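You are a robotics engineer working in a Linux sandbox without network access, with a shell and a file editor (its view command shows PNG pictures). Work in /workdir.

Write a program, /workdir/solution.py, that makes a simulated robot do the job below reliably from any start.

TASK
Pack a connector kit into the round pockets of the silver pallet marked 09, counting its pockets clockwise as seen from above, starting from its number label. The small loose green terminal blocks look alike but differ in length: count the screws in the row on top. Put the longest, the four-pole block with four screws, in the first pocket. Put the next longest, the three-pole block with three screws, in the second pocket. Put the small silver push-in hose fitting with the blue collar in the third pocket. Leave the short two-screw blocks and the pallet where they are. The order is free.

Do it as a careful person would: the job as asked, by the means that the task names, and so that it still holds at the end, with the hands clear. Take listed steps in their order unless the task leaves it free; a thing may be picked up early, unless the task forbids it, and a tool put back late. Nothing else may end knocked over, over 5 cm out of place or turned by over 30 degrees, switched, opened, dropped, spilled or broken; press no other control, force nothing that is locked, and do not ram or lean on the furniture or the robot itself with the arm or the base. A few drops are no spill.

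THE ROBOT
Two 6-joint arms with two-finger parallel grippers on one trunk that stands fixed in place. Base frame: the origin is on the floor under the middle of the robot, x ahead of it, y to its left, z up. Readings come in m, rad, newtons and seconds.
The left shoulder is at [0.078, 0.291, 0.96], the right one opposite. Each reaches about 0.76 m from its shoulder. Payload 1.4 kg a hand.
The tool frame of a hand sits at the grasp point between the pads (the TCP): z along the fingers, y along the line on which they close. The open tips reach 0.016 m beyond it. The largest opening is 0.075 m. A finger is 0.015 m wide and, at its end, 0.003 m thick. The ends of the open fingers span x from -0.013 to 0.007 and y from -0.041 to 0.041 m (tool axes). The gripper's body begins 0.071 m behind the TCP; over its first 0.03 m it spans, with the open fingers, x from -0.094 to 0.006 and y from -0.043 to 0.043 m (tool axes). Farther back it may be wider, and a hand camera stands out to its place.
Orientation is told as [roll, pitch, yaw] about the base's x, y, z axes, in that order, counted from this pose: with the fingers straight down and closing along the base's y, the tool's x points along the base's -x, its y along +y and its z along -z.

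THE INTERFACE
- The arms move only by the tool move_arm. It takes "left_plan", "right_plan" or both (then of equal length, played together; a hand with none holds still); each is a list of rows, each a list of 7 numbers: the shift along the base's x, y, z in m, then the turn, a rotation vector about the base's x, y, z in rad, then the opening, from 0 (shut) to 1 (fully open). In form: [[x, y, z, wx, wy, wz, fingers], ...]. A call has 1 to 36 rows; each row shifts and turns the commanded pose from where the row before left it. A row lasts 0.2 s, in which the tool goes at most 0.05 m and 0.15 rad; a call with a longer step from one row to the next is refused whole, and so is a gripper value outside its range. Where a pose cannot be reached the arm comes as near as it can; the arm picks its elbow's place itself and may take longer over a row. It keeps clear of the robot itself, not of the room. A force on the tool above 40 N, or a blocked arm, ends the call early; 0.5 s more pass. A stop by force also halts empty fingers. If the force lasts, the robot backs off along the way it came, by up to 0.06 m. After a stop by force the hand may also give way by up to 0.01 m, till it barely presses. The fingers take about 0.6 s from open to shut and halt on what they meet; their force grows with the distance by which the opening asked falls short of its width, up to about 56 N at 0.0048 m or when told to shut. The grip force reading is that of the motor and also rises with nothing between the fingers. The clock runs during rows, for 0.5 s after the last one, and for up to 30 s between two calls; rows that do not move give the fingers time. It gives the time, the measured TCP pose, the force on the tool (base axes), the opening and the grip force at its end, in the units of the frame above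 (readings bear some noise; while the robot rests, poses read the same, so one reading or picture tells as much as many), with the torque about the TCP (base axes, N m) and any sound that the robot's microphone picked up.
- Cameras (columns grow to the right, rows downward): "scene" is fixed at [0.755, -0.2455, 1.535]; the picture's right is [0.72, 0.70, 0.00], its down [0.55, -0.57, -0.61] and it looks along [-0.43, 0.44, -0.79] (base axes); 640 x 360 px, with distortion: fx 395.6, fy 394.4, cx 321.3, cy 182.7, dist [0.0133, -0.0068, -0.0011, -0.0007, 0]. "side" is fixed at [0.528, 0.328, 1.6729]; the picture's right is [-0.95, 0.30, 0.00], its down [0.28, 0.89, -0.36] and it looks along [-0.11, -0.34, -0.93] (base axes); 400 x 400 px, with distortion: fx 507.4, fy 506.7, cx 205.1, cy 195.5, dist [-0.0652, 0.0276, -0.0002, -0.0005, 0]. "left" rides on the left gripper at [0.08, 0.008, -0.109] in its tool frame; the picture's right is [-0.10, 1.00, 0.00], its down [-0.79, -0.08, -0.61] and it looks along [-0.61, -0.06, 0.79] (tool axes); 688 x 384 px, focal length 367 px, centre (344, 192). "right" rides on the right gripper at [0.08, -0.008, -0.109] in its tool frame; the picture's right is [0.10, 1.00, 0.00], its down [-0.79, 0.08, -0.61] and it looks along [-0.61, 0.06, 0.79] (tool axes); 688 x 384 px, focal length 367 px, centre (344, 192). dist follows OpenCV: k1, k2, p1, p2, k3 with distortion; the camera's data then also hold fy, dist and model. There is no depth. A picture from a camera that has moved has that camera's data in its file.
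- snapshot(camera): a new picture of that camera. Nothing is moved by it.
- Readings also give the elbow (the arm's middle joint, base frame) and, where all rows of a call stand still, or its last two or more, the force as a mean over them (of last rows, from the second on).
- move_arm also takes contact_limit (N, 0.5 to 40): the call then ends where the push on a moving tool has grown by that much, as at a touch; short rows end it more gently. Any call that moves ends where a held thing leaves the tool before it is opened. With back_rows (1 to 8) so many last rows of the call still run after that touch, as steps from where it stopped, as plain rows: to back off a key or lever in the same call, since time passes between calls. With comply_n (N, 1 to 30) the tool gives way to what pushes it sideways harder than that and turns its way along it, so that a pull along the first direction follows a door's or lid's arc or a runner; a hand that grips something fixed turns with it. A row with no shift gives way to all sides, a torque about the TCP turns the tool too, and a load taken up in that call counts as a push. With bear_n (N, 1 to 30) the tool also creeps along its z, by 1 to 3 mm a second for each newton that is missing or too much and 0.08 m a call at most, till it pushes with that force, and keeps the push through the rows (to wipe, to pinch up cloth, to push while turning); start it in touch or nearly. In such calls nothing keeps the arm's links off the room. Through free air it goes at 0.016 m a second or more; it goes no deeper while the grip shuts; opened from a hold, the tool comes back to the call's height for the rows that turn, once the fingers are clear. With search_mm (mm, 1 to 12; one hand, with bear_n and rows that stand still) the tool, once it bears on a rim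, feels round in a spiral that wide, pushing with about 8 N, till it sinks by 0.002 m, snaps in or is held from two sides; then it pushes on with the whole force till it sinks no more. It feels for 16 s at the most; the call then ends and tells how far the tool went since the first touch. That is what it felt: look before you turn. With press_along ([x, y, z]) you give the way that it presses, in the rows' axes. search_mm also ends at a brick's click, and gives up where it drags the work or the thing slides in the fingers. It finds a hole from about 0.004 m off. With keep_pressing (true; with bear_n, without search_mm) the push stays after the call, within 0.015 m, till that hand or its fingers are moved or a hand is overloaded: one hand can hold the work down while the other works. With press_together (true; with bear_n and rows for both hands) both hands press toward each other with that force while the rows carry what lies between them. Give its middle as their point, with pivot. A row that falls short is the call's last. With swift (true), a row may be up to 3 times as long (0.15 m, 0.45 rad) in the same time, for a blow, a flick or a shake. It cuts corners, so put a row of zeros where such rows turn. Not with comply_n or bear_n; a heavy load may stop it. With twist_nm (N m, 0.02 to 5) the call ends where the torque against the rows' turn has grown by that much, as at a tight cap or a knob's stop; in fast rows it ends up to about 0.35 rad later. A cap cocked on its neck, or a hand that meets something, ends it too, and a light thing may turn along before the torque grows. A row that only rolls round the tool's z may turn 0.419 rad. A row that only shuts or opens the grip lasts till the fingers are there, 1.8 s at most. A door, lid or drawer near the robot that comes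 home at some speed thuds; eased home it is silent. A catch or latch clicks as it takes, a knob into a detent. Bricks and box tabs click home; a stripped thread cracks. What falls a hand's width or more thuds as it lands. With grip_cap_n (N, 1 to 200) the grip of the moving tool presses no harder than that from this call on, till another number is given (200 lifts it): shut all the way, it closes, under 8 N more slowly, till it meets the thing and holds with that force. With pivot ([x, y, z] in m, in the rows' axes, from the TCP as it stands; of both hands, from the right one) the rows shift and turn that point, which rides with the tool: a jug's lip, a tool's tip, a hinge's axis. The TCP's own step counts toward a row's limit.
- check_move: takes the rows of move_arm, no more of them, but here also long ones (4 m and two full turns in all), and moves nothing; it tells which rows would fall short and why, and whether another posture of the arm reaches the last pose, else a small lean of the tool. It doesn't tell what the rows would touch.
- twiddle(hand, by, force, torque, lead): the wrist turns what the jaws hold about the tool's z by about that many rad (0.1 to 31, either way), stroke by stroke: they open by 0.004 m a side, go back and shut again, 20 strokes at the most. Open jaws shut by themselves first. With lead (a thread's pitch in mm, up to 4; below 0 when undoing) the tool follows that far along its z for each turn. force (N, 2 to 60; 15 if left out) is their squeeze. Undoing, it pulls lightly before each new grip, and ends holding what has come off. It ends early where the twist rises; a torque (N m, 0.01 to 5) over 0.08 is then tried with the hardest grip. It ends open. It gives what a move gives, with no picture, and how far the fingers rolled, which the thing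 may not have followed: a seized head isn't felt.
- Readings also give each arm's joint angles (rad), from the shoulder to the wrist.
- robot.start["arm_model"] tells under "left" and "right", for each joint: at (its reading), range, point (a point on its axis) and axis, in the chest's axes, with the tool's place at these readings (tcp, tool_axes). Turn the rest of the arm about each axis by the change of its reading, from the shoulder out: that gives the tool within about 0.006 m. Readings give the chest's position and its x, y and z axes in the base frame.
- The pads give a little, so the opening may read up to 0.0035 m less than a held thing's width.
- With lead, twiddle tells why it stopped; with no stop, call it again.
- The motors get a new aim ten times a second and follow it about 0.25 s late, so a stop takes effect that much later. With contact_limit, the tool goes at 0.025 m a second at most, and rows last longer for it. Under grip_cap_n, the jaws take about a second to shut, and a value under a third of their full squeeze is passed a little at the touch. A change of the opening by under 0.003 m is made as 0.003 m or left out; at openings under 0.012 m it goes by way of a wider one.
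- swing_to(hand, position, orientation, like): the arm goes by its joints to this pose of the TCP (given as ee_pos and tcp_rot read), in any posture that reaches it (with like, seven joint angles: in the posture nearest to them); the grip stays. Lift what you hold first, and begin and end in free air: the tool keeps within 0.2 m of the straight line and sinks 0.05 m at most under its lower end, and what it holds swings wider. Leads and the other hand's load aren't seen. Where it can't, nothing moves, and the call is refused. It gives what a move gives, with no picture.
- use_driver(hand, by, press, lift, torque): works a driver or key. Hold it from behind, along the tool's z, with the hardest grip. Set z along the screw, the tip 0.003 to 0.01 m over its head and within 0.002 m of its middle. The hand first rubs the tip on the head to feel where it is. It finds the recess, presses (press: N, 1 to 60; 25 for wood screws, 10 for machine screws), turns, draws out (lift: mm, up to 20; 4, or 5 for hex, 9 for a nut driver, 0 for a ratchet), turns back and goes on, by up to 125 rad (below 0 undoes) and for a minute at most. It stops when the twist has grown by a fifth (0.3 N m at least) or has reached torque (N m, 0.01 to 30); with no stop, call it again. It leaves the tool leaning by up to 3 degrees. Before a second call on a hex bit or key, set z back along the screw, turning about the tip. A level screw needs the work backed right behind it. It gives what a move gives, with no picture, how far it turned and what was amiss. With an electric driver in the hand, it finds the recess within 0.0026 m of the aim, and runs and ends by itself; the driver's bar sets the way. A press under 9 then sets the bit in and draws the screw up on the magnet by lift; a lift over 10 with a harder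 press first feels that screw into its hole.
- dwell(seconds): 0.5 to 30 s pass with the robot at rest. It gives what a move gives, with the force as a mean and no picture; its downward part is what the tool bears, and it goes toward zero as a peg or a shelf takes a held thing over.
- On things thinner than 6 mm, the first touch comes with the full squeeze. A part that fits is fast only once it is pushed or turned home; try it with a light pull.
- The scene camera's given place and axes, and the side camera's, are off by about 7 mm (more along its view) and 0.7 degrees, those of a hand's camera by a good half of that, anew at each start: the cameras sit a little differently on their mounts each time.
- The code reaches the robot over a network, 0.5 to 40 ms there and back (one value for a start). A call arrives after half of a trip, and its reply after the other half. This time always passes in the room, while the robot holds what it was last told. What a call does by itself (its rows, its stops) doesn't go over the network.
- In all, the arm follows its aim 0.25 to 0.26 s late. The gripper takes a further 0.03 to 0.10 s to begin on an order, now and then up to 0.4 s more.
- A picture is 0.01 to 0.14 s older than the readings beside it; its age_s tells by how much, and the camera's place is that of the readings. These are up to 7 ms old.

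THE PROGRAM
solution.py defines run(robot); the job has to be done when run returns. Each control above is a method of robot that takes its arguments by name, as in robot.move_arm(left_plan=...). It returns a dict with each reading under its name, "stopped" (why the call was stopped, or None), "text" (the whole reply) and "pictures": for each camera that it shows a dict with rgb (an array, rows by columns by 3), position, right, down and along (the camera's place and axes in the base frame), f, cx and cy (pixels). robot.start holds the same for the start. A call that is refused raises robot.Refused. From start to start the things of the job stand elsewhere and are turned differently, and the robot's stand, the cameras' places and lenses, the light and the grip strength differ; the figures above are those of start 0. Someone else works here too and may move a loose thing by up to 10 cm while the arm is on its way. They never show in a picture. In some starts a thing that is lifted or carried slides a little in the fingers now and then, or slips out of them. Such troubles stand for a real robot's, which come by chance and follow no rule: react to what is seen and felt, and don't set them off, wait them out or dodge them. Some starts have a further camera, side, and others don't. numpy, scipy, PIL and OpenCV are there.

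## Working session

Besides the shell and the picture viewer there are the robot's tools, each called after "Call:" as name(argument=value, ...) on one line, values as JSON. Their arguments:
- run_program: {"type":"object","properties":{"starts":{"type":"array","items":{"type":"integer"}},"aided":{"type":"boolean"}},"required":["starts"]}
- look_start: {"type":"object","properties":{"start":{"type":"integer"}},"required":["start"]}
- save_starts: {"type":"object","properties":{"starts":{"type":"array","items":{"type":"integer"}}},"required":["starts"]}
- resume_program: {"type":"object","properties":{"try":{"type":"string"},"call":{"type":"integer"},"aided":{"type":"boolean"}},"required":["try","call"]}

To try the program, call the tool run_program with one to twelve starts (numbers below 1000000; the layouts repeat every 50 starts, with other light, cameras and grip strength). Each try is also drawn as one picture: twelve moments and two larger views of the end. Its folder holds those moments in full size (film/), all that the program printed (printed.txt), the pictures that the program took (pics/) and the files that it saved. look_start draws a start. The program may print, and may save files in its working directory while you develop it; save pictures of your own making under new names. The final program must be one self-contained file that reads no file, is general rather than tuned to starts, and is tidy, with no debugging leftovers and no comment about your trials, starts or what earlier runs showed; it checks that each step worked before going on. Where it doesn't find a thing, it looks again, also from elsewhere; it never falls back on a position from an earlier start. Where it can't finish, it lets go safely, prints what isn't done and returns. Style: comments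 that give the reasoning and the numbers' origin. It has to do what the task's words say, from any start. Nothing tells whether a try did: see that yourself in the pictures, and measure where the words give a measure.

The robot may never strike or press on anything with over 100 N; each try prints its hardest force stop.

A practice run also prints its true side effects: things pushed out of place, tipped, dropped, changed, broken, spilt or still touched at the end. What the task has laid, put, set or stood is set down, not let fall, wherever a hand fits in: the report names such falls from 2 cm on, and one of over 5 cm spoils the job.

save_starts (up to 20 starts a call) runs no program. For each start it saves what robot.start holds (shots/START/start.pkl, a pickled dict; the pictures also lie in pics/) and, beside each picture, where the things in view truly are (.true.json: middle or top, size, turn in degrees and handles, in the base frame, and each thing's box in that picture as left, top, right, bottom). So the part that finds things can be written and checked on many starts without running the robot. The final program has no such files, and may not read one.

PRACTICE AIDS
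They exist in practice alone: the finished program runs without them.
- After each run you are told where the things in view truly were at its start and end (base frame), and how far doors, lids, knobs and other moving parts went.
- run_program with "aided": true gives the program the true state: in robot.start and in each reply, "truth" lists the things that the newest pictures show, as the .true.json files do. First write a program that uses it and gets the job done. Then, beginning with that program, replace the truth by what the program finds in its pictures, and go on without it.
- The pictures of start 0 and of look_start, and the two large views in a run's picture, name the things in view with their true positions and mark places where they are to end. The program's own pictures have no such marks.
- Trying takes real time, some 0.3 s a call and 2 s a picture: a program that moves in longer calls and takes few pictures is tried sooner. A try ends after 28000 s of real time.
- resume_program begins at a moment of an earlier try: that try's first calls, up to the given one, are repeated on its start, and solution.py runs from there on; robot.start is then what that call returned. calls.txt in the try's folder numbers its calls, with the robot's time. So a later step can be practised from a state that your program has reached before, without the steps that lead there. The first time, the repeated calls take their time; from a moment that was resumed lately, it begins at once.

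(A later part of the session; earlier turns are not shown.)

```bash
cd /workdir; cat > t1.py <<'E'
import json,pickle,glob,os
for s in range(50):
    if not os.path.exists(f'shots/{s}'): continue
    d=pickle.load(open(f'shots/{s}/start.pkl','rb'))
    th={}
    for f in glob.glob(f'shots/{s}/pics/*.true.json'):
        for t in json.load(open(f))['things']: th[t['name']]=t
    print('==',s,list(d['pictures']),d['pictures']['scene']['position'],d['pictures']['scene']['rgb'].shape,d['left_ee_pos'],d['right_ee_pos'],d['chest position'])
    for n,t in sorted(th.items()):
        if 'pocket' in n and 'front right' not in n: continue
        print('    ',n,t.get('centre',t.get('top')),t['size'],t['yaw'],t.get('tilt'))
E
python3 t1.py
```

```text
== 0 ['scene', 'right', 'left', 'side'] [ 0.755  -0.2455  1.535 ] (360, 640, 3) [0.2983, 0.1486, 1.007] [0.2553, -0.0949, 1.0071] [0.0001, 0.0001, 0.9601]
     capacitor [0.692, 0.152, 0.796] [0.018, 0.018, 0.029] -87.0 0
     conveyor pallet [0.498, 0.196, 0.797] [0.132, 0.186, 0.035] 73.0 0
     four-pole terminal block [0.586, -0.06, 0.787] [0.02, 0.014, 0.018] -90.0 90
     front right pocket of pallet nine [0.557, 0.213, 0.811] [0.042, 0.042] 73.0 None
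     push-in fitting [0.473, -0.078, 0.79] [0.012, 0.014, 0.02] 90.0 0
     three-pole terminal block [0.496, -0.04, 0.787] [0.015, 0.014, 0.018] -90.0 90
     two-pole terminal block [0.576, -0.13, 0.787] [0.01, 0.014, 0.018] -90.0 90
== 1 ['scene', 'right', 'left', 'side'] [0.7863 0.5034 1.5366] (360, 640, 3) [0.2913, 0.1619, 1.0063] [0.3012, -0.1411, 1.0063] [-0.0, 0.0, 0.9599]
     conveyor pallet [0.642, 0.221, 0.797] [0.132, 0.186, 0.035] 12.0 0
     four-pole terminal block [0.686, -0.06, 0.787] [0.02, 0.014, 0.018] -90.0 90
     front right pocket of pallet nine [0.685, 0.177, 0.811] [0.042, 0.042] 12.0 None
     push-in fitting [0.577, -0.267, 0.79] [0.012, 0.014, 0.02] 123.0 0
     three-pole terminal block [0.596, -0.04, 0.787] [0.015, 0.014, 0.018] -90.0 90
     two-pole terminal block [0.676, -0.13, 0.787] [0.01, 0.014, 0.018] -90.0 90
== 2 ['scene', 'right', 'left', 'side'] [0.5181 0.5119 1.5054] (360, 640, 3) [0.2613, 0.077, 1.0072] [0.2979, -0.1497, 1.0071] [-0.0, 0.0001, 0.96]
     conveyor pallet [0.598, 0.049, 0.797] [0.132, 0.186, 0.035] -50.0 0
     four-pole terminal block [0.686, -0.11, 0.787] [0.02, 0.014, 0.018] -90.0 90
     front right pocket of pallet nine [0.579, -0.01, 0.811] [0.042, 0.042] -50.0 None
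     push-in fitting [0.683, -0.227, 0.79] [0.012, 0.014, 0.02] -75.0 0
     three-pole terminal block [0.596, -0.09, 0.787] [0.015, 0.014, 0.018] -90.0 90
     two-pole terminal block [0.676, -0.18, 0.787] [0.01, 0.014, 0.018] -90.0 90
== 3 ['scene', 'right', 'left', 'side'] [0.3125 0.584  1.476 ] (360, 640, 3) [0.3054, 0.1328, 1.0069] [0.2697, -0.4517, 1.0043] [-0.0, 0.0001, 0.9598]
     conveyor pallet [0.596, 0.171, 0.797] [0.132, 0.186, 0.035] 69.0 0
     four-pole terminal block [0.636, -0.06, 0.787] [0.02, 0.014, 0.018] -90.0 90
     front right pocket of pallet nine [0.657, 0.183, 0.811] [0.042, 0.042] 69.0 None
     push-in fitting [0.662, -0.179, 0.79] [0.012, 0.014, 0.02] 57.0 0
     three-pole terminal block [0.546, -0.04, 0.787] [0.015, 0.014, 0.018] -90.0 90
== 4 ['scene', 'right', 'left', 'side'] [ 0.6297 -0.6339  1.5733] (360, 640, 3) [0.2944, 0.1598, 1.0065] [0.2845, -0.4309, 1.0036] [0.0, 0.0001, 0.9601]
     conveyor pallet [0.546, 0.207, 0.797] [0.132, 0.186, 0.035] -152.0 0
     four-pole terminal block [0.636, -0.01, 0.787] [0.02, 0.014, 0.018] -90.0 90
     front right pocket of pallet nine [0.492, 0.238, 0.811] [0.042, 0.042] -152.0 None
     push-in fitting [0.647, -0.15, 0.79] [0.012, 0.014, 0.02] -72.0 0
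     three-pole terminal block [0.546, 0.01, 0.787] [0.015, 0.014, 0.018] -90.0 90
== 5 ['scene', 'right', 'left', 'side'] [ 1.0447 -0.4622  1.4125] (360, 640, 3) [0.3097, 0.127, 1.0069] [0.2735, -0.446, 1.0034] [-0.0001, -0.0001, 0.9599]
     conveyor pallet [0.549, 0.142, 0.797] [0.132, 0.186, 0.035] 14.0 0
     four-pole terminal block [0.636, -0.01, 0.787] [0.02, 0.014, 0.018] -90.0 90
     front right pocket of pallet nine [0.593, 0.1, 0.811] [0.042, 0.042] 14.0 None
     push-in fitting [0.515, -0.132, 0.79] [0.012, 0.014, 0.02] -64.0 0
     three-pole terminal block [0.546, 0.01, 0.787] [0.015, 0.014, 0.018] -90.0 90
     two-pole terminal block [0.626, -0.08, 0.787] [0.01, 0.014, 0.018] -90.0 90
== 6 ['scene', 'right', 'left', 'side'] [ 0.3267 -0.6228  1.6027] (360, 640, 3) [0.3393, 0.2441, 1.0064] [0.2854, -0.4298, 1.0037] [0.0, 0.0001, 0.9601]
     conveyor pallet [0.582, 0.237, 0.797] [0.132, 0.186, 0.035] 22.0 0
     four-pole terminal block [0.636, -0.06, 0.787] [0.02, 0.014, 0.018] -90.0 90
     front right pocket of pallet nine [0.632, 0.201, 0.811] [0.042, 0.042] 22.0 None
     push-in fitting [0.48, -0.028, 0.79] [0.012, 0.014, 0.02] 164.0 0
     three-pole terminal block [0.546, -0.04, 0.787] [0.015, 0.014, 0.018] -90.0 90
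== 7 ['scene', 'right', 'left', 'side'] [ 1.0484 -0.5319  1.364 ] (360, 640, 3) [0.2616, 0.0905, 1.0066] [0.2666, -0.4553, 1.0026] [-0.0001, 0.0001, 0.9601]
     conveyor pallet [0.551, 0.154, 0.797] [0.132, 0.186, 0.035] -107.0 0
     four-pole terminal block [0.636, -0.11, 0.787] [0.02, 0.014, 0.018] -90.0 90
     front right pocket of pallet nine [0.492, 0.138, 0.811] [0.042, 0.042] -107.0 None
     push-in fitting [0.51, -0.207, 0.79] [0.012, 0.014, 0.02] -5.0 0
     three-pole terminal block [0.546, -0.09, 0.787] [0.015, 0.014, 0.018] -90.0 90
== 8 ['scene', 'right', 'left', 'side'] [ 0.9949 -0.2147  1.6325] (360, 640, 3) [0.2983, 0.1503, 1.0297] [0.2827, -0.4337, 1.0043] [0.0, -0.0, 0.9601]
     conveyor pallet [0.588, 0.213, 0.797] [0.132, 0.186, 0.035] -174.0 0
     four-pole terminal block [0.636, -0.01, 0.787] [0.02, 0.014, 0.018] -90.0 90
     front right pocket of pallet nine [0.55, 0.262, 0.811] [0.042, 0.042] -174.0 None
     push-in fitting [0.594, -0.187, 0.79] [0.012, 0.014, 0.02] -25.0 0
     three-pole terminal block [0.546, 0.01, 0.787] [0.015, 0.014, 0.018] -90.0 90
== 9 ['scene', 'right', 'left', 'side'] [0.9972 0.0607 1.3864] (360, 640, 3) [0.3094, 0.1211, 1.0068] [0.3047, -0.134, 1.0067] [-0.0001, 0.0, 0.9601]
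     capacitor [0.692, 0.152, 0.796] [0.018, 0.018, 0.029] -87.0 0
     conveyor pallet [0.484, 0.115, 0.797] [0.132, 0.186, 0.035] -11.0 0
     cylinder housing [0.692, -0.088, 0.796] [0.04, 0.04, 0.025] -90.0 0
     four-pole terminal block [0.586, -0.06, 0.787] [0.02, 0.014, 0.018] -90.0 90
     front right pocket of pallet nine [0.506, 0.058, 0.811] [0.042, 0.042] -11.0 None
     push-in fitting [0.495, -0.21, 0.79] [0.012, 0.014, 0.02] -130.0 0
     relay [0.692, 0.227, 0.791] [0.019, 0.015, 0.02] -87.0 0
     three-pole terminal block [0.496, -0.04, 0.787] [0.015, 0.014, 0.018] -90.0 90
     two-pole terminal block [0.576, -0.13, 0.787] [0.01, 0.014, 0.018] -90.0 90
== 10 ['scene', 'right', 'left', 'side'] [ 1.0358 -0.1009  1.3611] (360, 640, 3) [0.3004, 0.145, 1.0068] [0.2965, -0.148, 1.0057] [-0.0002, -0.0, 0.9598]
     conveyor pallet [0.542, 0.084, 0.797] [0.132, 0.186, 0.035] 110.0 0
     four-pole terminal block [0.636, -0.06, 0.787] [0.02, 0.014, 0.018] -90.0 90
     front right pocket of pallet nine [0.58, 0.133, 0.811] [0.042, 0.042] 110.0 None
     push-in fitting [0.518, -0.088, 0.79] [0.012, 0.014, 0.02] 61.0 0
     three-pole terminal block [0.546, -0.04, 0.787] [0.015, 0.014, 0.018] -90.0 90
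     two-pole terminal block [0.626, -0.13, 0.787] [0.01, 0.014, 0.018] -90.0 90
== 11 ['scene', 'right', 'left', 'side'] [ 1.0579 -0.2787  1.4904] (360, 640, 3) [0.2907, 0.1645, 1.0052] [0.2677, -0.4525, 1.0028] [0.0, 0.0001, 0.96]
     conveyor pallet [0.531, 0.142, 0.797] [0.132, 0.186, 0.035] 114.0 0
     four-pole terminal block [0.636, -0.06, 0.787] [0.02, 0.014, 0.018] -90.0 90
     front right pocket of pallet nine [0.566, 0.193, 0.811] [0.042, 0.042] 114.0 None
     push-in fitting [0.549, -0.16, 0.79] [0.012, 0.014, 0.02] -108.0 0
     three-pole terminal block [0.546, -0.04, 0.787] [0.015, 0.014, 0.018] -90.0 90
== 12 ['scene', 'right', 'left', 'side'] [1.1046 0.1395 1.396 ] (360, 640, 3) [0.3008, 0.1465, 1.0066] [0.3091, -0.1252, 1.0066] [0.0, 0.0001, 0.9599]
     conveyor pallet [0.619, 0.181, 0.797] [0.132, 0.186, 0.035] -84.0 0
     four-pole terminal block [0.686, -0.06, 0.787] [0.02, 0.014, 0.018] -90.0 90
     front right pocket of pallet nine [0.57, 0.143, 0.811] [0.042, 0.042] -84.0 None
     push-in fitting [0.482, -0.11, 0.79] [0.012, 0.014, 0.02] 89.0 0
     three-pole terminal block [0.596, -0.04, 0.787] [0.015, 0.014, 0.018] -90.0 90
     two-pole terminal block [0.676, -0.13, 0.787] [0.01, 0.014, 0.018] -90.0 90
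== 13 ['scene', 'right', 'left', 'side'] [1.1186 0.3892 1.4285] (360, 640, 3) [0.2904, 0.1657, 1.0061] [0.2739, -0.4454, 1.0037] [0.0001, -0.0001, 0.9599]
     conveyor pallet [0.639, 0.227, 0.797] [0.132, 0.186, 0.035] 104.0 0
     four-pole terminal block [0.686, -0.06, 0.787] [0.02, 0.014, 0.018] -90.0 90
     front right pocket of pallet nine [0.681, 0.271, 0.811] [0.042, 0.042] 104.0 None
     push-in fitting [0.575, -0.248, 0.79] [0.012, 0.014, 0.02] 125.0 0
     three-pole terminal block [0.596, -0.04, 0.787] [0.015, 0.014, 0.018] -90.0 90
== 14 ['scene', 'right', 'left', 'side'] [0.5771 0.551  1.4616] (360, 640, 3) [0.294, 0.1601, 1.0067] [0.31, -0.1247, 1.0067] [-0.0001, -0.0002, 0.9601]
     capacitor [0.692, 0.152, 0.796] [0.018, 0.018, 0.029] -87.0 0
     conveyor pallet [0.479, 0.111, 0.797] [0.132, 0.186, 0.035] -13.0 0
     cylinder housing [0.692, -0.182, 0.796] [0.04, 0.04, 0.025] -16.0 0
     four-pole terminal block [0.586, -0.06, 0.787] [0.02, 0.014, 0.018] -90.0 90
     front right pocket of pallet nine [0.5, 0.053, 0.811] [0.042, 0.042] -13.0 None
     push-in fitting [0.541, -0.076, 0.79] [0.012, 0.014, 0.02] 120.0 0
     three-pole terminal block [0.496, -0.04, 0.787] [0.015, 0.014, 0.018] -90.0 90
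     two-pole terminal block [0.576, -0.13, 0.787] [0.01, 0.014, 0.018] -90.0 90
== 15 ['scene', 'right', 'left', 'side'] [0.7236 0.5176 1.5466] (360, 640, 3) [0.2786, 0.1834, 1.0054] [0.28, -0.4375, 1.004] [0.0002, -0.0001, 0.9599]
     conveyor pallet [0.59, 0.2, 0.797] [0.132, 0.186, 0.035] 71.0 0
     four-pole terminal block [0.686, -0.01, 0.787] [0.02, 0.014, 0.018] -90.0 90
     front right pocket of pallet nine [0.65, 0.215, 0.811] [0.042, 0.042] 71.0 None
     push-in fitting [0.676, -0.106, 0.79] [0.012, 0.014, 0.02] -175.0 0
     three-pole terminal block [0.596, 0.01, 0.787] [0.015, 0.014, 0.018] -90.0 90
== 16 ['scene', 'right', 'left', 'side'] [ 1.0759 -0.0501  1.3684] (360, 640, 3) [0.3076, 0.1289, 1.0068] [0.3056, -0.1344, 1.0067] [0.0001, 0.0001, 0.96]
     conveyor pallet [0.616, 0.065, 0.797] [0.132, 0.186, 0.035] 12.0 0
     four-pole terminal block [0.636, -0.11, 0.787] [0.02, 0.014, 0.018] -90.0 90
     front right pocket of pallet nine [0.66, 0.021, 0.811] [0.042, 0.042] 12.0 None
     push-in fitting [0.441, -0.112, 0.79] [0.012, 0.014, 0.02] -100.0 0
     three-pole terminal block [0.546, -0.09, 0.787] [0.015, 0.014, 0.018] -90.0 90
     two-pole terminal block [0.626, -0.18, 0.787] [0.01, 0.014, 0.018] -90.0 90
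== 17 ['scene', 'right', 'left', 'side'] [0.9808 0.2663 1.6096] (360, 640, 3) [0.2447, 0.1246, 1.032] [0.2753, -0.4441, 1.0274] [0.0, 0.0001, 0.9599]
     conveyor pallet [0.686, 0.192, 0.797] [0.132, 0.186, 0.035] 180.0 0
     four-pole terminal block [0.686, -0.06, 0.787] [0.02, 0.014, 0.018] -90.0 90
     front right pocket of pallet nine [0.653, 0.244, 0.811] [0.042, 0.042] 180.0 None
     push-in fitting [0.577, -0.168, 0.79] [0.012, 0.014, 0.02] 153.0 0
     three-pole terminal block [0.596, -0.04, 0.787] [0.015, 0.014, 0.018] -90.0 90
== 18 ['scene', 'right', 'left', 'side'] [0.2546 0.5107 1.5016] (360, 640, 3) [0.2976, 0.1501, 1.0292] [0.3052, -0.1361, 1.0063] [0.0002, -0.0001, 0.96]
     conveyor pallet [0.518, 0.145, 0.797] [0.132, 0.186, 0.035] -169.0 0
     four-pole terminal block [0.636, -0.06, 0.787] [0.02, 0.014, 0.018] -90.0 90
     front right pocket of pallet nine [0.476, 0.19, 0.811] [0.042, 0.042] -169.0 None
     push-in fitting [0.551, -0.168, 0.79] [0.012, 0.014, 0.02] 178.0 0
     three-pole terminal block [0.546, -0.04, 0.787] [0.015, 0.014, 0.018] -90.0 90
     two-pole terminal block [0.626, -0.13, 0.787] [0.01, 0.014, 0.018] -90.0 90
== 19 ['scene', 'right', 'left', 'side'] [ 0.4053 -0.741   1.5373] (360, 640, 3) [0.2924, 0.1644, 1.0062] [0.2689, -0.4528, 1.0266] [-0.0002, -0.0001, 0.9598]
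     conveyor pallet [0.569, 0.137, 0.797] [0.132, 0.186, 0.035] 170.0 0
     four-pole terminal block [0.686, -0.06, 0.787] [0.02, 0.014, 0.018] -90.0 90
     front right pocket of pallet nine [0.546, 0.195, 0.811] [0.042, 0.042] 170.0 None
     push-in fitting [0.573, -0.187, 0.79] [0.012, 0.014, 0.02] -93.0 0
     three-pole terminal block [0.596, -0.04, 0.787] [0.015, 0.014, 0.018] -90.0 90
== 20 ['scene', 'right', 'left', 'side'] [1.195  0.0093 1.3807] (360, 640, 3) [0.2858, 0.1738, 1.0061] [0.2794, -0.4368, 1.0045] [0.0001, 0.0, 0.9599]
     conveyor pallet [0.588, 0.162, 0.797] [0.132, 0.186, 0.035] -89.0 0
     four-pole terminal block [0.636, -0.06, 0.787] [0.02, 0.014, 0.018] -90.0 90
     front right pocket of pallet nine [0.536, 0.128, 0.811] [0.042, 0.042] -89.0 None
     push-in fitting [0.479, -0.023, 0.79] [0.012, 0.014, 0.02] 11.0 0
     three-pole terminal block [0.546, -0.04, 0.787] [0.015, 0.014, 0.018] -90.0 90
== 21 ['scene', 'right', 'left', 'side'] [1.0234 0.2022 1.3274] (360, 640, 3) [0.2484, 0.1146, 1.0294] [0.286, -0.1736, 1.0064] [0.0001, -0.0001, 0.9601]
     conveyor pallet [0.507, 0.103, 0.797] [0.132, 0.186, 0.035] -25.0 0
     four-pole terminal block [0.586, -0.11, 0.787] [0.02, 0.014, 0.018] -90.0 90
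     front right pocket of pallet nine [0.515, 0.042, 0.811] [0.042, 0.042] -25.0 None
     push-in fitting [0.494, -0.266, 0.79] [0.012, 0.014, 0.02] -80.0 0
     three-pole terminal block [0.496, -0.09, 0.787] [0.015, 0.014, 0.018] -90.0 90
     two-pole terminal block [0.576, -0.18, 0.787] [0.01, 0.014, 0.018] -90.0 90
== 22 ['scene', 'right', 'left', 'side'] [ 0.9531 -0.3485  1.419 ] (360, 640, 3) [0.2984, 0.1493, 1.0064] [0.3024, -0.1427, 1.0062] [0.0, 0.0, 0.9601]
     conveyor pallet [0.524, 0.084, 0.797] [0.132, 0.186, 0.035] -116.0 0
     four-pole terminal block [0.636, -0.06, 0.787] [0.02, 0.014, 0.018] -90.0 90
     front right pocket of pallet nine [0.462, 0.077, 0.811] [0.042, 0.042] -116.0 None
     push-in fitting [0.623, -0.204, 0.79] [0.012, 0.014, 0.02] 88.0 0
     three-pole terminal block [0.546, -0.04, 0.787] [0.015, 0.014, 0.018] -90.0 90
     two-pole terminal block [0.626, -0.13, 0.787] [0.01, 0.014, 0.018] -90.0 90
== 23 ['scene', 'right', 'left', 'side'] [ 0.8071 -0.5461  1.5424] (360, 640, 3) [0.2332, 0.144, 1.0343] [0.2882, -0.4215, 1.0026] [0.0, -0.0001, 0.9599]
     conveyor pallet [0.513, 0.247, 0.797] [0.132, 0.186, 0.035] 125.0 0
     four-pole terminal block [0.586, -0.06, 0.787] [0.02, 0.014, 0.018] -90.0 90
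     front right pocket of pallet nine [0.536, 0.304, 0.811] [0.042, 0.042] 125.0 None
     push-in fitting [0.386, -0.043, 0.79] [0.012, 0.014, 0.02] -142.0 0
     three-pole terminal block [0.496, -0.04, 0.787] [0.015, 0.014, 0.018] -90.0 90
== 24 ['scene', 'right', 'left', 'side'] [ 1.1416 -0.1975  1.459 ] (360, 640, 3) [0.2564, 0.0971, 1.0065] [0.2657, -0.457, 1.0042] [0.0002, 0.0, 0.9602]
     conveyor pallet [0.593, 0.145, 0.797] [0.132, 0.186, 0.035] 92.0 0
     four-pole terminal block [0.636, -0.11, 0.787] [0.02, 0.014, 0.018] -90.0 90
     front right pocket of pallet nine [0.644, 0.18, 0.811] [0.042, 0.042] 92.0 None
     push-in fitting [0.44, -0.11, 0.79] [0.012, 0.014, 0.02] 169.0 0
     three-pole terminal block [0.546, -0.09, 0.787] [0.015, 0.014, 0.018] -90.0 90
== 25 ['scene', 'right', 'left', 'side'] [0.8987 0.4026 1.5652] (360, 640, 3) [0.3061, 0.1331, 1.0068] [0.2733, -0.446, 1.0028] [-0.0, 0.0001, 0.96]
     conveyor pallet [0.671, 0.161, 0.797] [0.132, 0.186, 0.035] 6.0 0
     four-pole terminal block [0.686, -0.06, 0.787] [0.02, 0.014, 0.018] -90.0 90
     front right pocket of pallet nine [0.709, 0.113, 0.811] [0.042, 0.042] 6.0 None
     push-in fitting [0.643, -0.051, 0.79] [0.012, 0.014, 0.02] 99.0 0
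     three-pole terminal block [0.596, -0.04, 0.787] [0.015, 0.014, 0.018] -90.0 90
== 26 ['scene', 'right', 'left', 'side'] [0.9614 0.3994 1.3662] (360, 640, 3) [0.3002, 0.1427, 1.0067] [0.2982, -0.1504, 1.0302] [-0.0001, -0.0001, 0.96]
     conveyor pallet [0.518, 0.114, 0.797] [0.132, 0.186, 0.035] -155.0 0
     four-pole terminal block [0.636, -0.06, 0.787] [0.02, 0.014, 0.018] -90.0 90
     front right pocket of pallet nine [0.466, 0.147, 0.811] [0.042, 0.042] -155.0 None
     push-in fitting [0.601, -0.223, 0.79] [0.012, 0.014, 0.02] 151.0 0
     three-pole terminal block [0.546, -0.04, 0.787] [0.015, 0.014, 0.018] -90.0 90
     two-pole terminal block [0.626, -0.13, 0.787] [0.01, 0.014, 0.018] -90.0 90
== 27 ['scene', 'right', 'left', 'side'] [ 0.9717 -0.3129  1.5413] (360, 640, 3) [0.2926, 0.1622, 1.0061] [0.2626, -0.4595, 1.0036] [-0.0001, -0.0001, 0.96]
     conveyor pallet [0.513, 0.131, 0.797] [0.132, 0.186, 0.035] 103.0 0
     four-pole terminal block [0.636, -0.06, 0.787] [0.02, 0.014, 0.018] -90.0 90
     front right pocket of pallet nine [0.556, 0.174, 0.811] [0.042, 0.042] 103.0 None
     push-in fitting [0.606, -0.233, 0.79] [0.012, 0.014, 0.02] 111.0 0
     three-pole terminal block [0.546, -0.04, 0.787] [0.015, 0.014, 0.018] -90.0 90
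== 28 ['scene', 'right', 'left', 'side'] [ 0.8116 -0.2417  1.5624] (360, 640, 3) [0.3014, 0.1434, 1.0069] [0.3042, -0.135, 1.0063] [-0.0002, -0.0001, 0.9601]
     conveyor pallet [0.556, 0.179, 0.797] [0.132, 0.186, 0.035] 91.0 0
     four-pole terminal block [0.636, -0.11, 0.787] [0.02, 0.014, 0.018] -90.0 90
     front right pocket of pallet nine [0.608, 0.213, 0.811] [0.042, 0.042] 91.0 None
     push-in fitting [0.539, -0.189, 0.79] [0.012, 0.014, 0.02] -106.0 0
     three-pole terminal block [0.546, -0.09, 0.787] [0.015, 0.014, 0.018] -90.0 90
     two-pole terminal block [0.626, -0.18, 0.787] [0.01, 0.014, 0.018] -90.0 90
== 29 ['scene', 'right', 'left', 'side'] [ 1.0718 -0.1669  1.3305] (360, 640, 3) [0.2948, 0.1563, 1.0066] [0.3109, -0.1241, 1.0067] [-0.0, -0.0, 0.9599]
     conveyor pallet [0.529, 0.131, 0.797] [0.132, 0.186, 0.035] -107.0 0
     four-pole terminal block [0.636, -0.01, 0.787] [0.02, 0.014, 0.018] -90.0 90
     front right pocket of pallet nine [0.469, 0.114, 0.811] [0.042, 0.042] -107.0 None
     push-in fitting [0.658, -0.094, 0.79] [0.012, 0.014, 0.02] -167.0 0
     three-pole terminal block [0.546, 0.01, 0.787] [0.015, 0.014, 0.018] -90.0 90
     two-pole terminal block [0.626, -0.08, 0.787] [0.01, 0.014, 0.018] -90.0 90
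== 30 ['scene', 'right', 'left', 'side'] [1.0581 0.2894 1.3313] (360, 640, 3) [0.2916, 0.1611, 1.0066] [0.2985, -0.1456, 1.0059] [-0.0002, 0.0, 0.9601]
     conveyor pallet [0.629, 0.119, 0.797] [0.132, 0.186, 0.035] 6.0 0
     four-pole terminal block [0.636, -0.06, 0.787] [0.02, 0.014, 0.018] -90.0 90
     front right pocket of pallet nine [0.667, 0.07, 0.811] [0.042, 0.042] 6.0 None
     push-in fitting [0.586, -0.088, 0.79] [0.012, 0.014, 0.02] -141.0 0
     three-pole terminal block [0.546, -0.04, 0.787] [0.015, 0.014, 0.018] -90.0 90
     two-pole terminal block [0.626, -0.13, 0.787] [0.01, 0.014, 0.018] -90.0 90
== 31 ['scene', 'right', 'left', 'side'] [ 0.958  -0.0194  1.6615] (360, 640, 3) [0.321, 0.2314, 1.0061] [0.2967, -0.4055, 1.0047] [0.0, 0.0001, 0.96]
     capacitor [0.692, 0.202, 0.796] [0.018, 0.018, 0.029] -87.0 0
     circuit board [0.705, 0.24, 0.783] [0.12, 0.08, 0.006] -87.0 0
     conveyor pallet [0.545, 0.261, 0.797] [0.132, 0.186, 0.035] -29.0 0
     four-pole terminal block [0.586, -0.01, 0.787] [0.02, 0.014, 0.018] -90.0 90
     front right pocket of pallet nine [0.549, 0.199, 0.811] [0.042, 0.042] -29.0 None
     push-in fitting [0.415, 0.036, 0.79] [0.012, 0.014, 0.02] -11.0 0
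     relay [0.692, 0.277, 0.791] [0.019, 0.015, 0.02] -87.0 0
     three-pole terminal block [0.496, 0.01, 0.787] [0.015, 0.014, 0.018] -90.0 90
== 32 ['scene', 'right', 'left', 'side'] [0.9565 0.4835 1.4364] (360, 640, 3) [0.3024, 0.1438, 1.007] [0.2792, -0.4371, 1.0036] [0.0001, 0.0001, 0.96]
     conveyor pallet [0.561, 0.227, 0.797] [0.132, 0.186, 0.035] 111.0 0
     four-pole terminal block [0.636, -0.06, 0.787] [0.02, 0.014, 0.018] -90.0 90
     front right pocket of pallet nine [0.598, 0.277, 0.811] [0.042, 0.042] 111.0 None
     push-in fitting [0.542, -0.15, 0.79] [0.012, 0.014, 0.02] -178.0 0
     three-pole terminal block [0.546, -0.04, 0.787] [0.015, 0.014, 0.018] -90.0 90
== 33 ['scene', 'right', 'left', 'side'] [ 0.1346 -0.4893  1.6462] (360, 640, 3) [0.3048, 0.135, 1.0071] [0.2666, -0.455, 1.0029] [0.0001, 0.0001, 0.96]
     conveyor pallet [0.57, 0.146, 0.797] [0.132, 0.186, 0.035] -65.0 0
     four-pole terminal block [0.636, -0.06, 0.787] [0.02, 0.014, 0.018] -90.0 90
     front right pocket of pallet nine [0.537, 0.094, 0.811] [0.042, 0.042] -65.0 None
     push-in fitting [0.517, -0.255, 0.79] [0.012, 0.014, 0.02] 176.0 0
     three-pole terminal block [0.546, -0.04, 0.787] [0.015, 0.014, 0.018] -90.0 90
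== 34 ['scene', 'right', 'left', 'side'] [ 1.1628 -0.2343  1.4097] (360, 640, 3) [0.2991, 0.1481, 1.0083] [0.2841, -0.433, 1.0034] [-0.0, 0.0001, 0.9601]
     capacitor [0.692, 0.152, 0.796] [0.018, 0.018, 0.029] -87.0 0
     conveyor pallet [0.562, 0.226, 0.797] [0.132, 0.186, 0.035] -13.0 0
     four-pole terminal block [0.586, -0.06, 0.787] [0.02, 0.014, 0.018] -90.0 90
     front right pocket of pallet nine [0.582, 0.168, 0.811] [0.042, 0.042] -13.0 None
     push-in fitting [0.5, -0.095, 0.79] [0.012, 0.014, 0.02] 96.0 0
     three-pole terminal block [0.496, -0.04, 0.787] [0.015, 0.014, 0.018] -90.0 90
== 35 ['scene', 'right', 'left', 'side'] [1.0297 0.2849 1.3897] (360, 640, 3) [0.2298, 0.1461, 1.0342] [0.2724, -0.4469, 1.0034] [0.0001, -0.0001, 0.9601]
     conveyor pallet [0.531, 0.101, 0.797] [0.132, 0.186, 0.035] -175.0 0
     four-pole terminal block [0.686, -0.06, 0.787] [0.02, 0.014, 0.018] -90.0 90
     front right pocket of pallet nine [0.494, 0.15, 0.811] [0.042, 0.042] -175.0 None
     push-in fitting [0.627, 0.007, 0.79] [0.012, 0.014, 0.02] -85.0 0
     three-pole terminal block [0.596, -0.04, 0.787] [0.015, 0.014, 0.018] -90.0 90
== 36 ['scene', 'right', 'left', 'side'] [1.1343 0.0159 1.4499] (360, 640, 3) [0.2948, 0.1555, 1.0062] [0.2708, -0.4507, 1.0035] [-0.0001, 0.0, 0.9602]
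     conveyor pallet [0.574, 0.142, 0.797] [0.132, 0.186, 0.035] -173.0 0
     four-pole terminal block [0.636, -0.06, 0.787] [0.02, 0.014, 0.018] -90.0 90
     front right pocket of pallet nine [0.535, 0.19, 0.811] [0.042, 0.042] -173.0 None
     push-in fitting [0.438, -0.174, 0.79] [0.012, 0.014, 0.02] 29.0 0
     three-pole terminal block [0.546, -0.04, 0.787] [0.015, 0.014, 0.018] -90.0 90
== 37 ['scene', 'right', 'left', 'side'] [1.0993 0.1795 1.5121] (360, 640, 3) [0.2967, 0.15, 1.0069] [0.281, -0.4371, 1.0032] [-0.0001, 0.0, 0.9601]
     conveyor pallet [0.57, 0.207, 0.797] [0.132, 0.186, 0.035] -51.0 0
     four-pole terminal block [0.636, -0.01, 0.787] [0.02, 0.014, 0.018] -90.0 90
     front right pocket of pallet nine [0.55, 0.148, 0.811] [0.042, 0.042] -51.0 None
     push-in fitting [0.536, -0.207, 0.79] [0.012, 0.014, 0.02] -61.0 0
     three-pole terminal block [0.546, 0.01, 0.787] [0.015, 0.014, 0.018] -90.0 90
== 38 ['scene', 'right', 'left', 'side'] [ 0.2974 -0.5287  1.6838] (360, 640, 3) [0.2983, 0.1501, 1.0062] [0.2828, -0.4334, 1.0039] [-0.0001, 0.0, 0.9598]
     conveyor pallet [0.57, 0.233, 0.797] [0.132, 0.186, 0.035] 33.0 0
     four-pole terminal block [0.636, -0.06, 0.787] [0.02, 0.014, 0.018] -90.0 90
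     front right pocket of pallet nine [0.626, 0.207, 0.811] [0.042, 0.042] 33.0 None
     push-in fitting [0.462, -0.093, 0.79] [0.012, 0.014, 0.02] 56.0 0
     three-pole terminal block [0.546, -0.04, 0.787] [0.015, 0.014, 0.018] -90.0 90
== 39 ['scene', 'right', 'left', 'side'] [ 0.3998 -0.5787  1.6222] (360, 640, 3) [0.2877, 0.1706, 1.0061] [0.2839, -0.4271, 1.0036] [-0.0001, -0.0002, 0.9599]
     conveyor pallet [0.516, 0.174, 0.797] [0.132, 0.186, 0.035] 150.0 0
     four-pole terminal block [0.636, -0.01, 0.787] [0.02, 0.014, 0.018] -90.0 90
     front right pocket of pallet nine [0.513, 0.236, 0.811] [0.042, 0.042] 150.0 None
     push-in fitting [0.592, 0.013, 0.79] [0.012, 0.014, 0.02] 154.0 0
     three-pole terminal block [0.546, 0.01, 0.787] [0.015, 0.014, 0.018] -90.0 90
```

```bash
cd /workdir; mkdir -p v; cat > t2.py <<'E'
import cv2,numpy as np,sys
def mont(files,cols,out,sc=1):
    ims=[cv2.imread(f) for f in files]
    for im,f in zip(ims,files): cv2.putText(im,f[-28:],(5,15),0,0.5,(0,255,255),1)
    while len(ims)%cols: ims.append(ims[0]*0)
    m=np.vstack([np.hstack(ims[i:i+cols]) for i in range(0,len(ims),cols)])
    cv2.imwrite(out,cv2.resize(m,None,fx=sc,fy=sc))
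mont([f'shots/{s}/pics/000_scene.png' for s in range(12)],3,'v/a.png')
mont([f'shots/{s}/pics/000_right.png' for s in range(12)],3,'v/b.png')
mont([f'shots/{s}/pics/000_side.png' for s in range(12)],4,'v/c.png')
E
python3 t2.py
```

```text
(no output)
```

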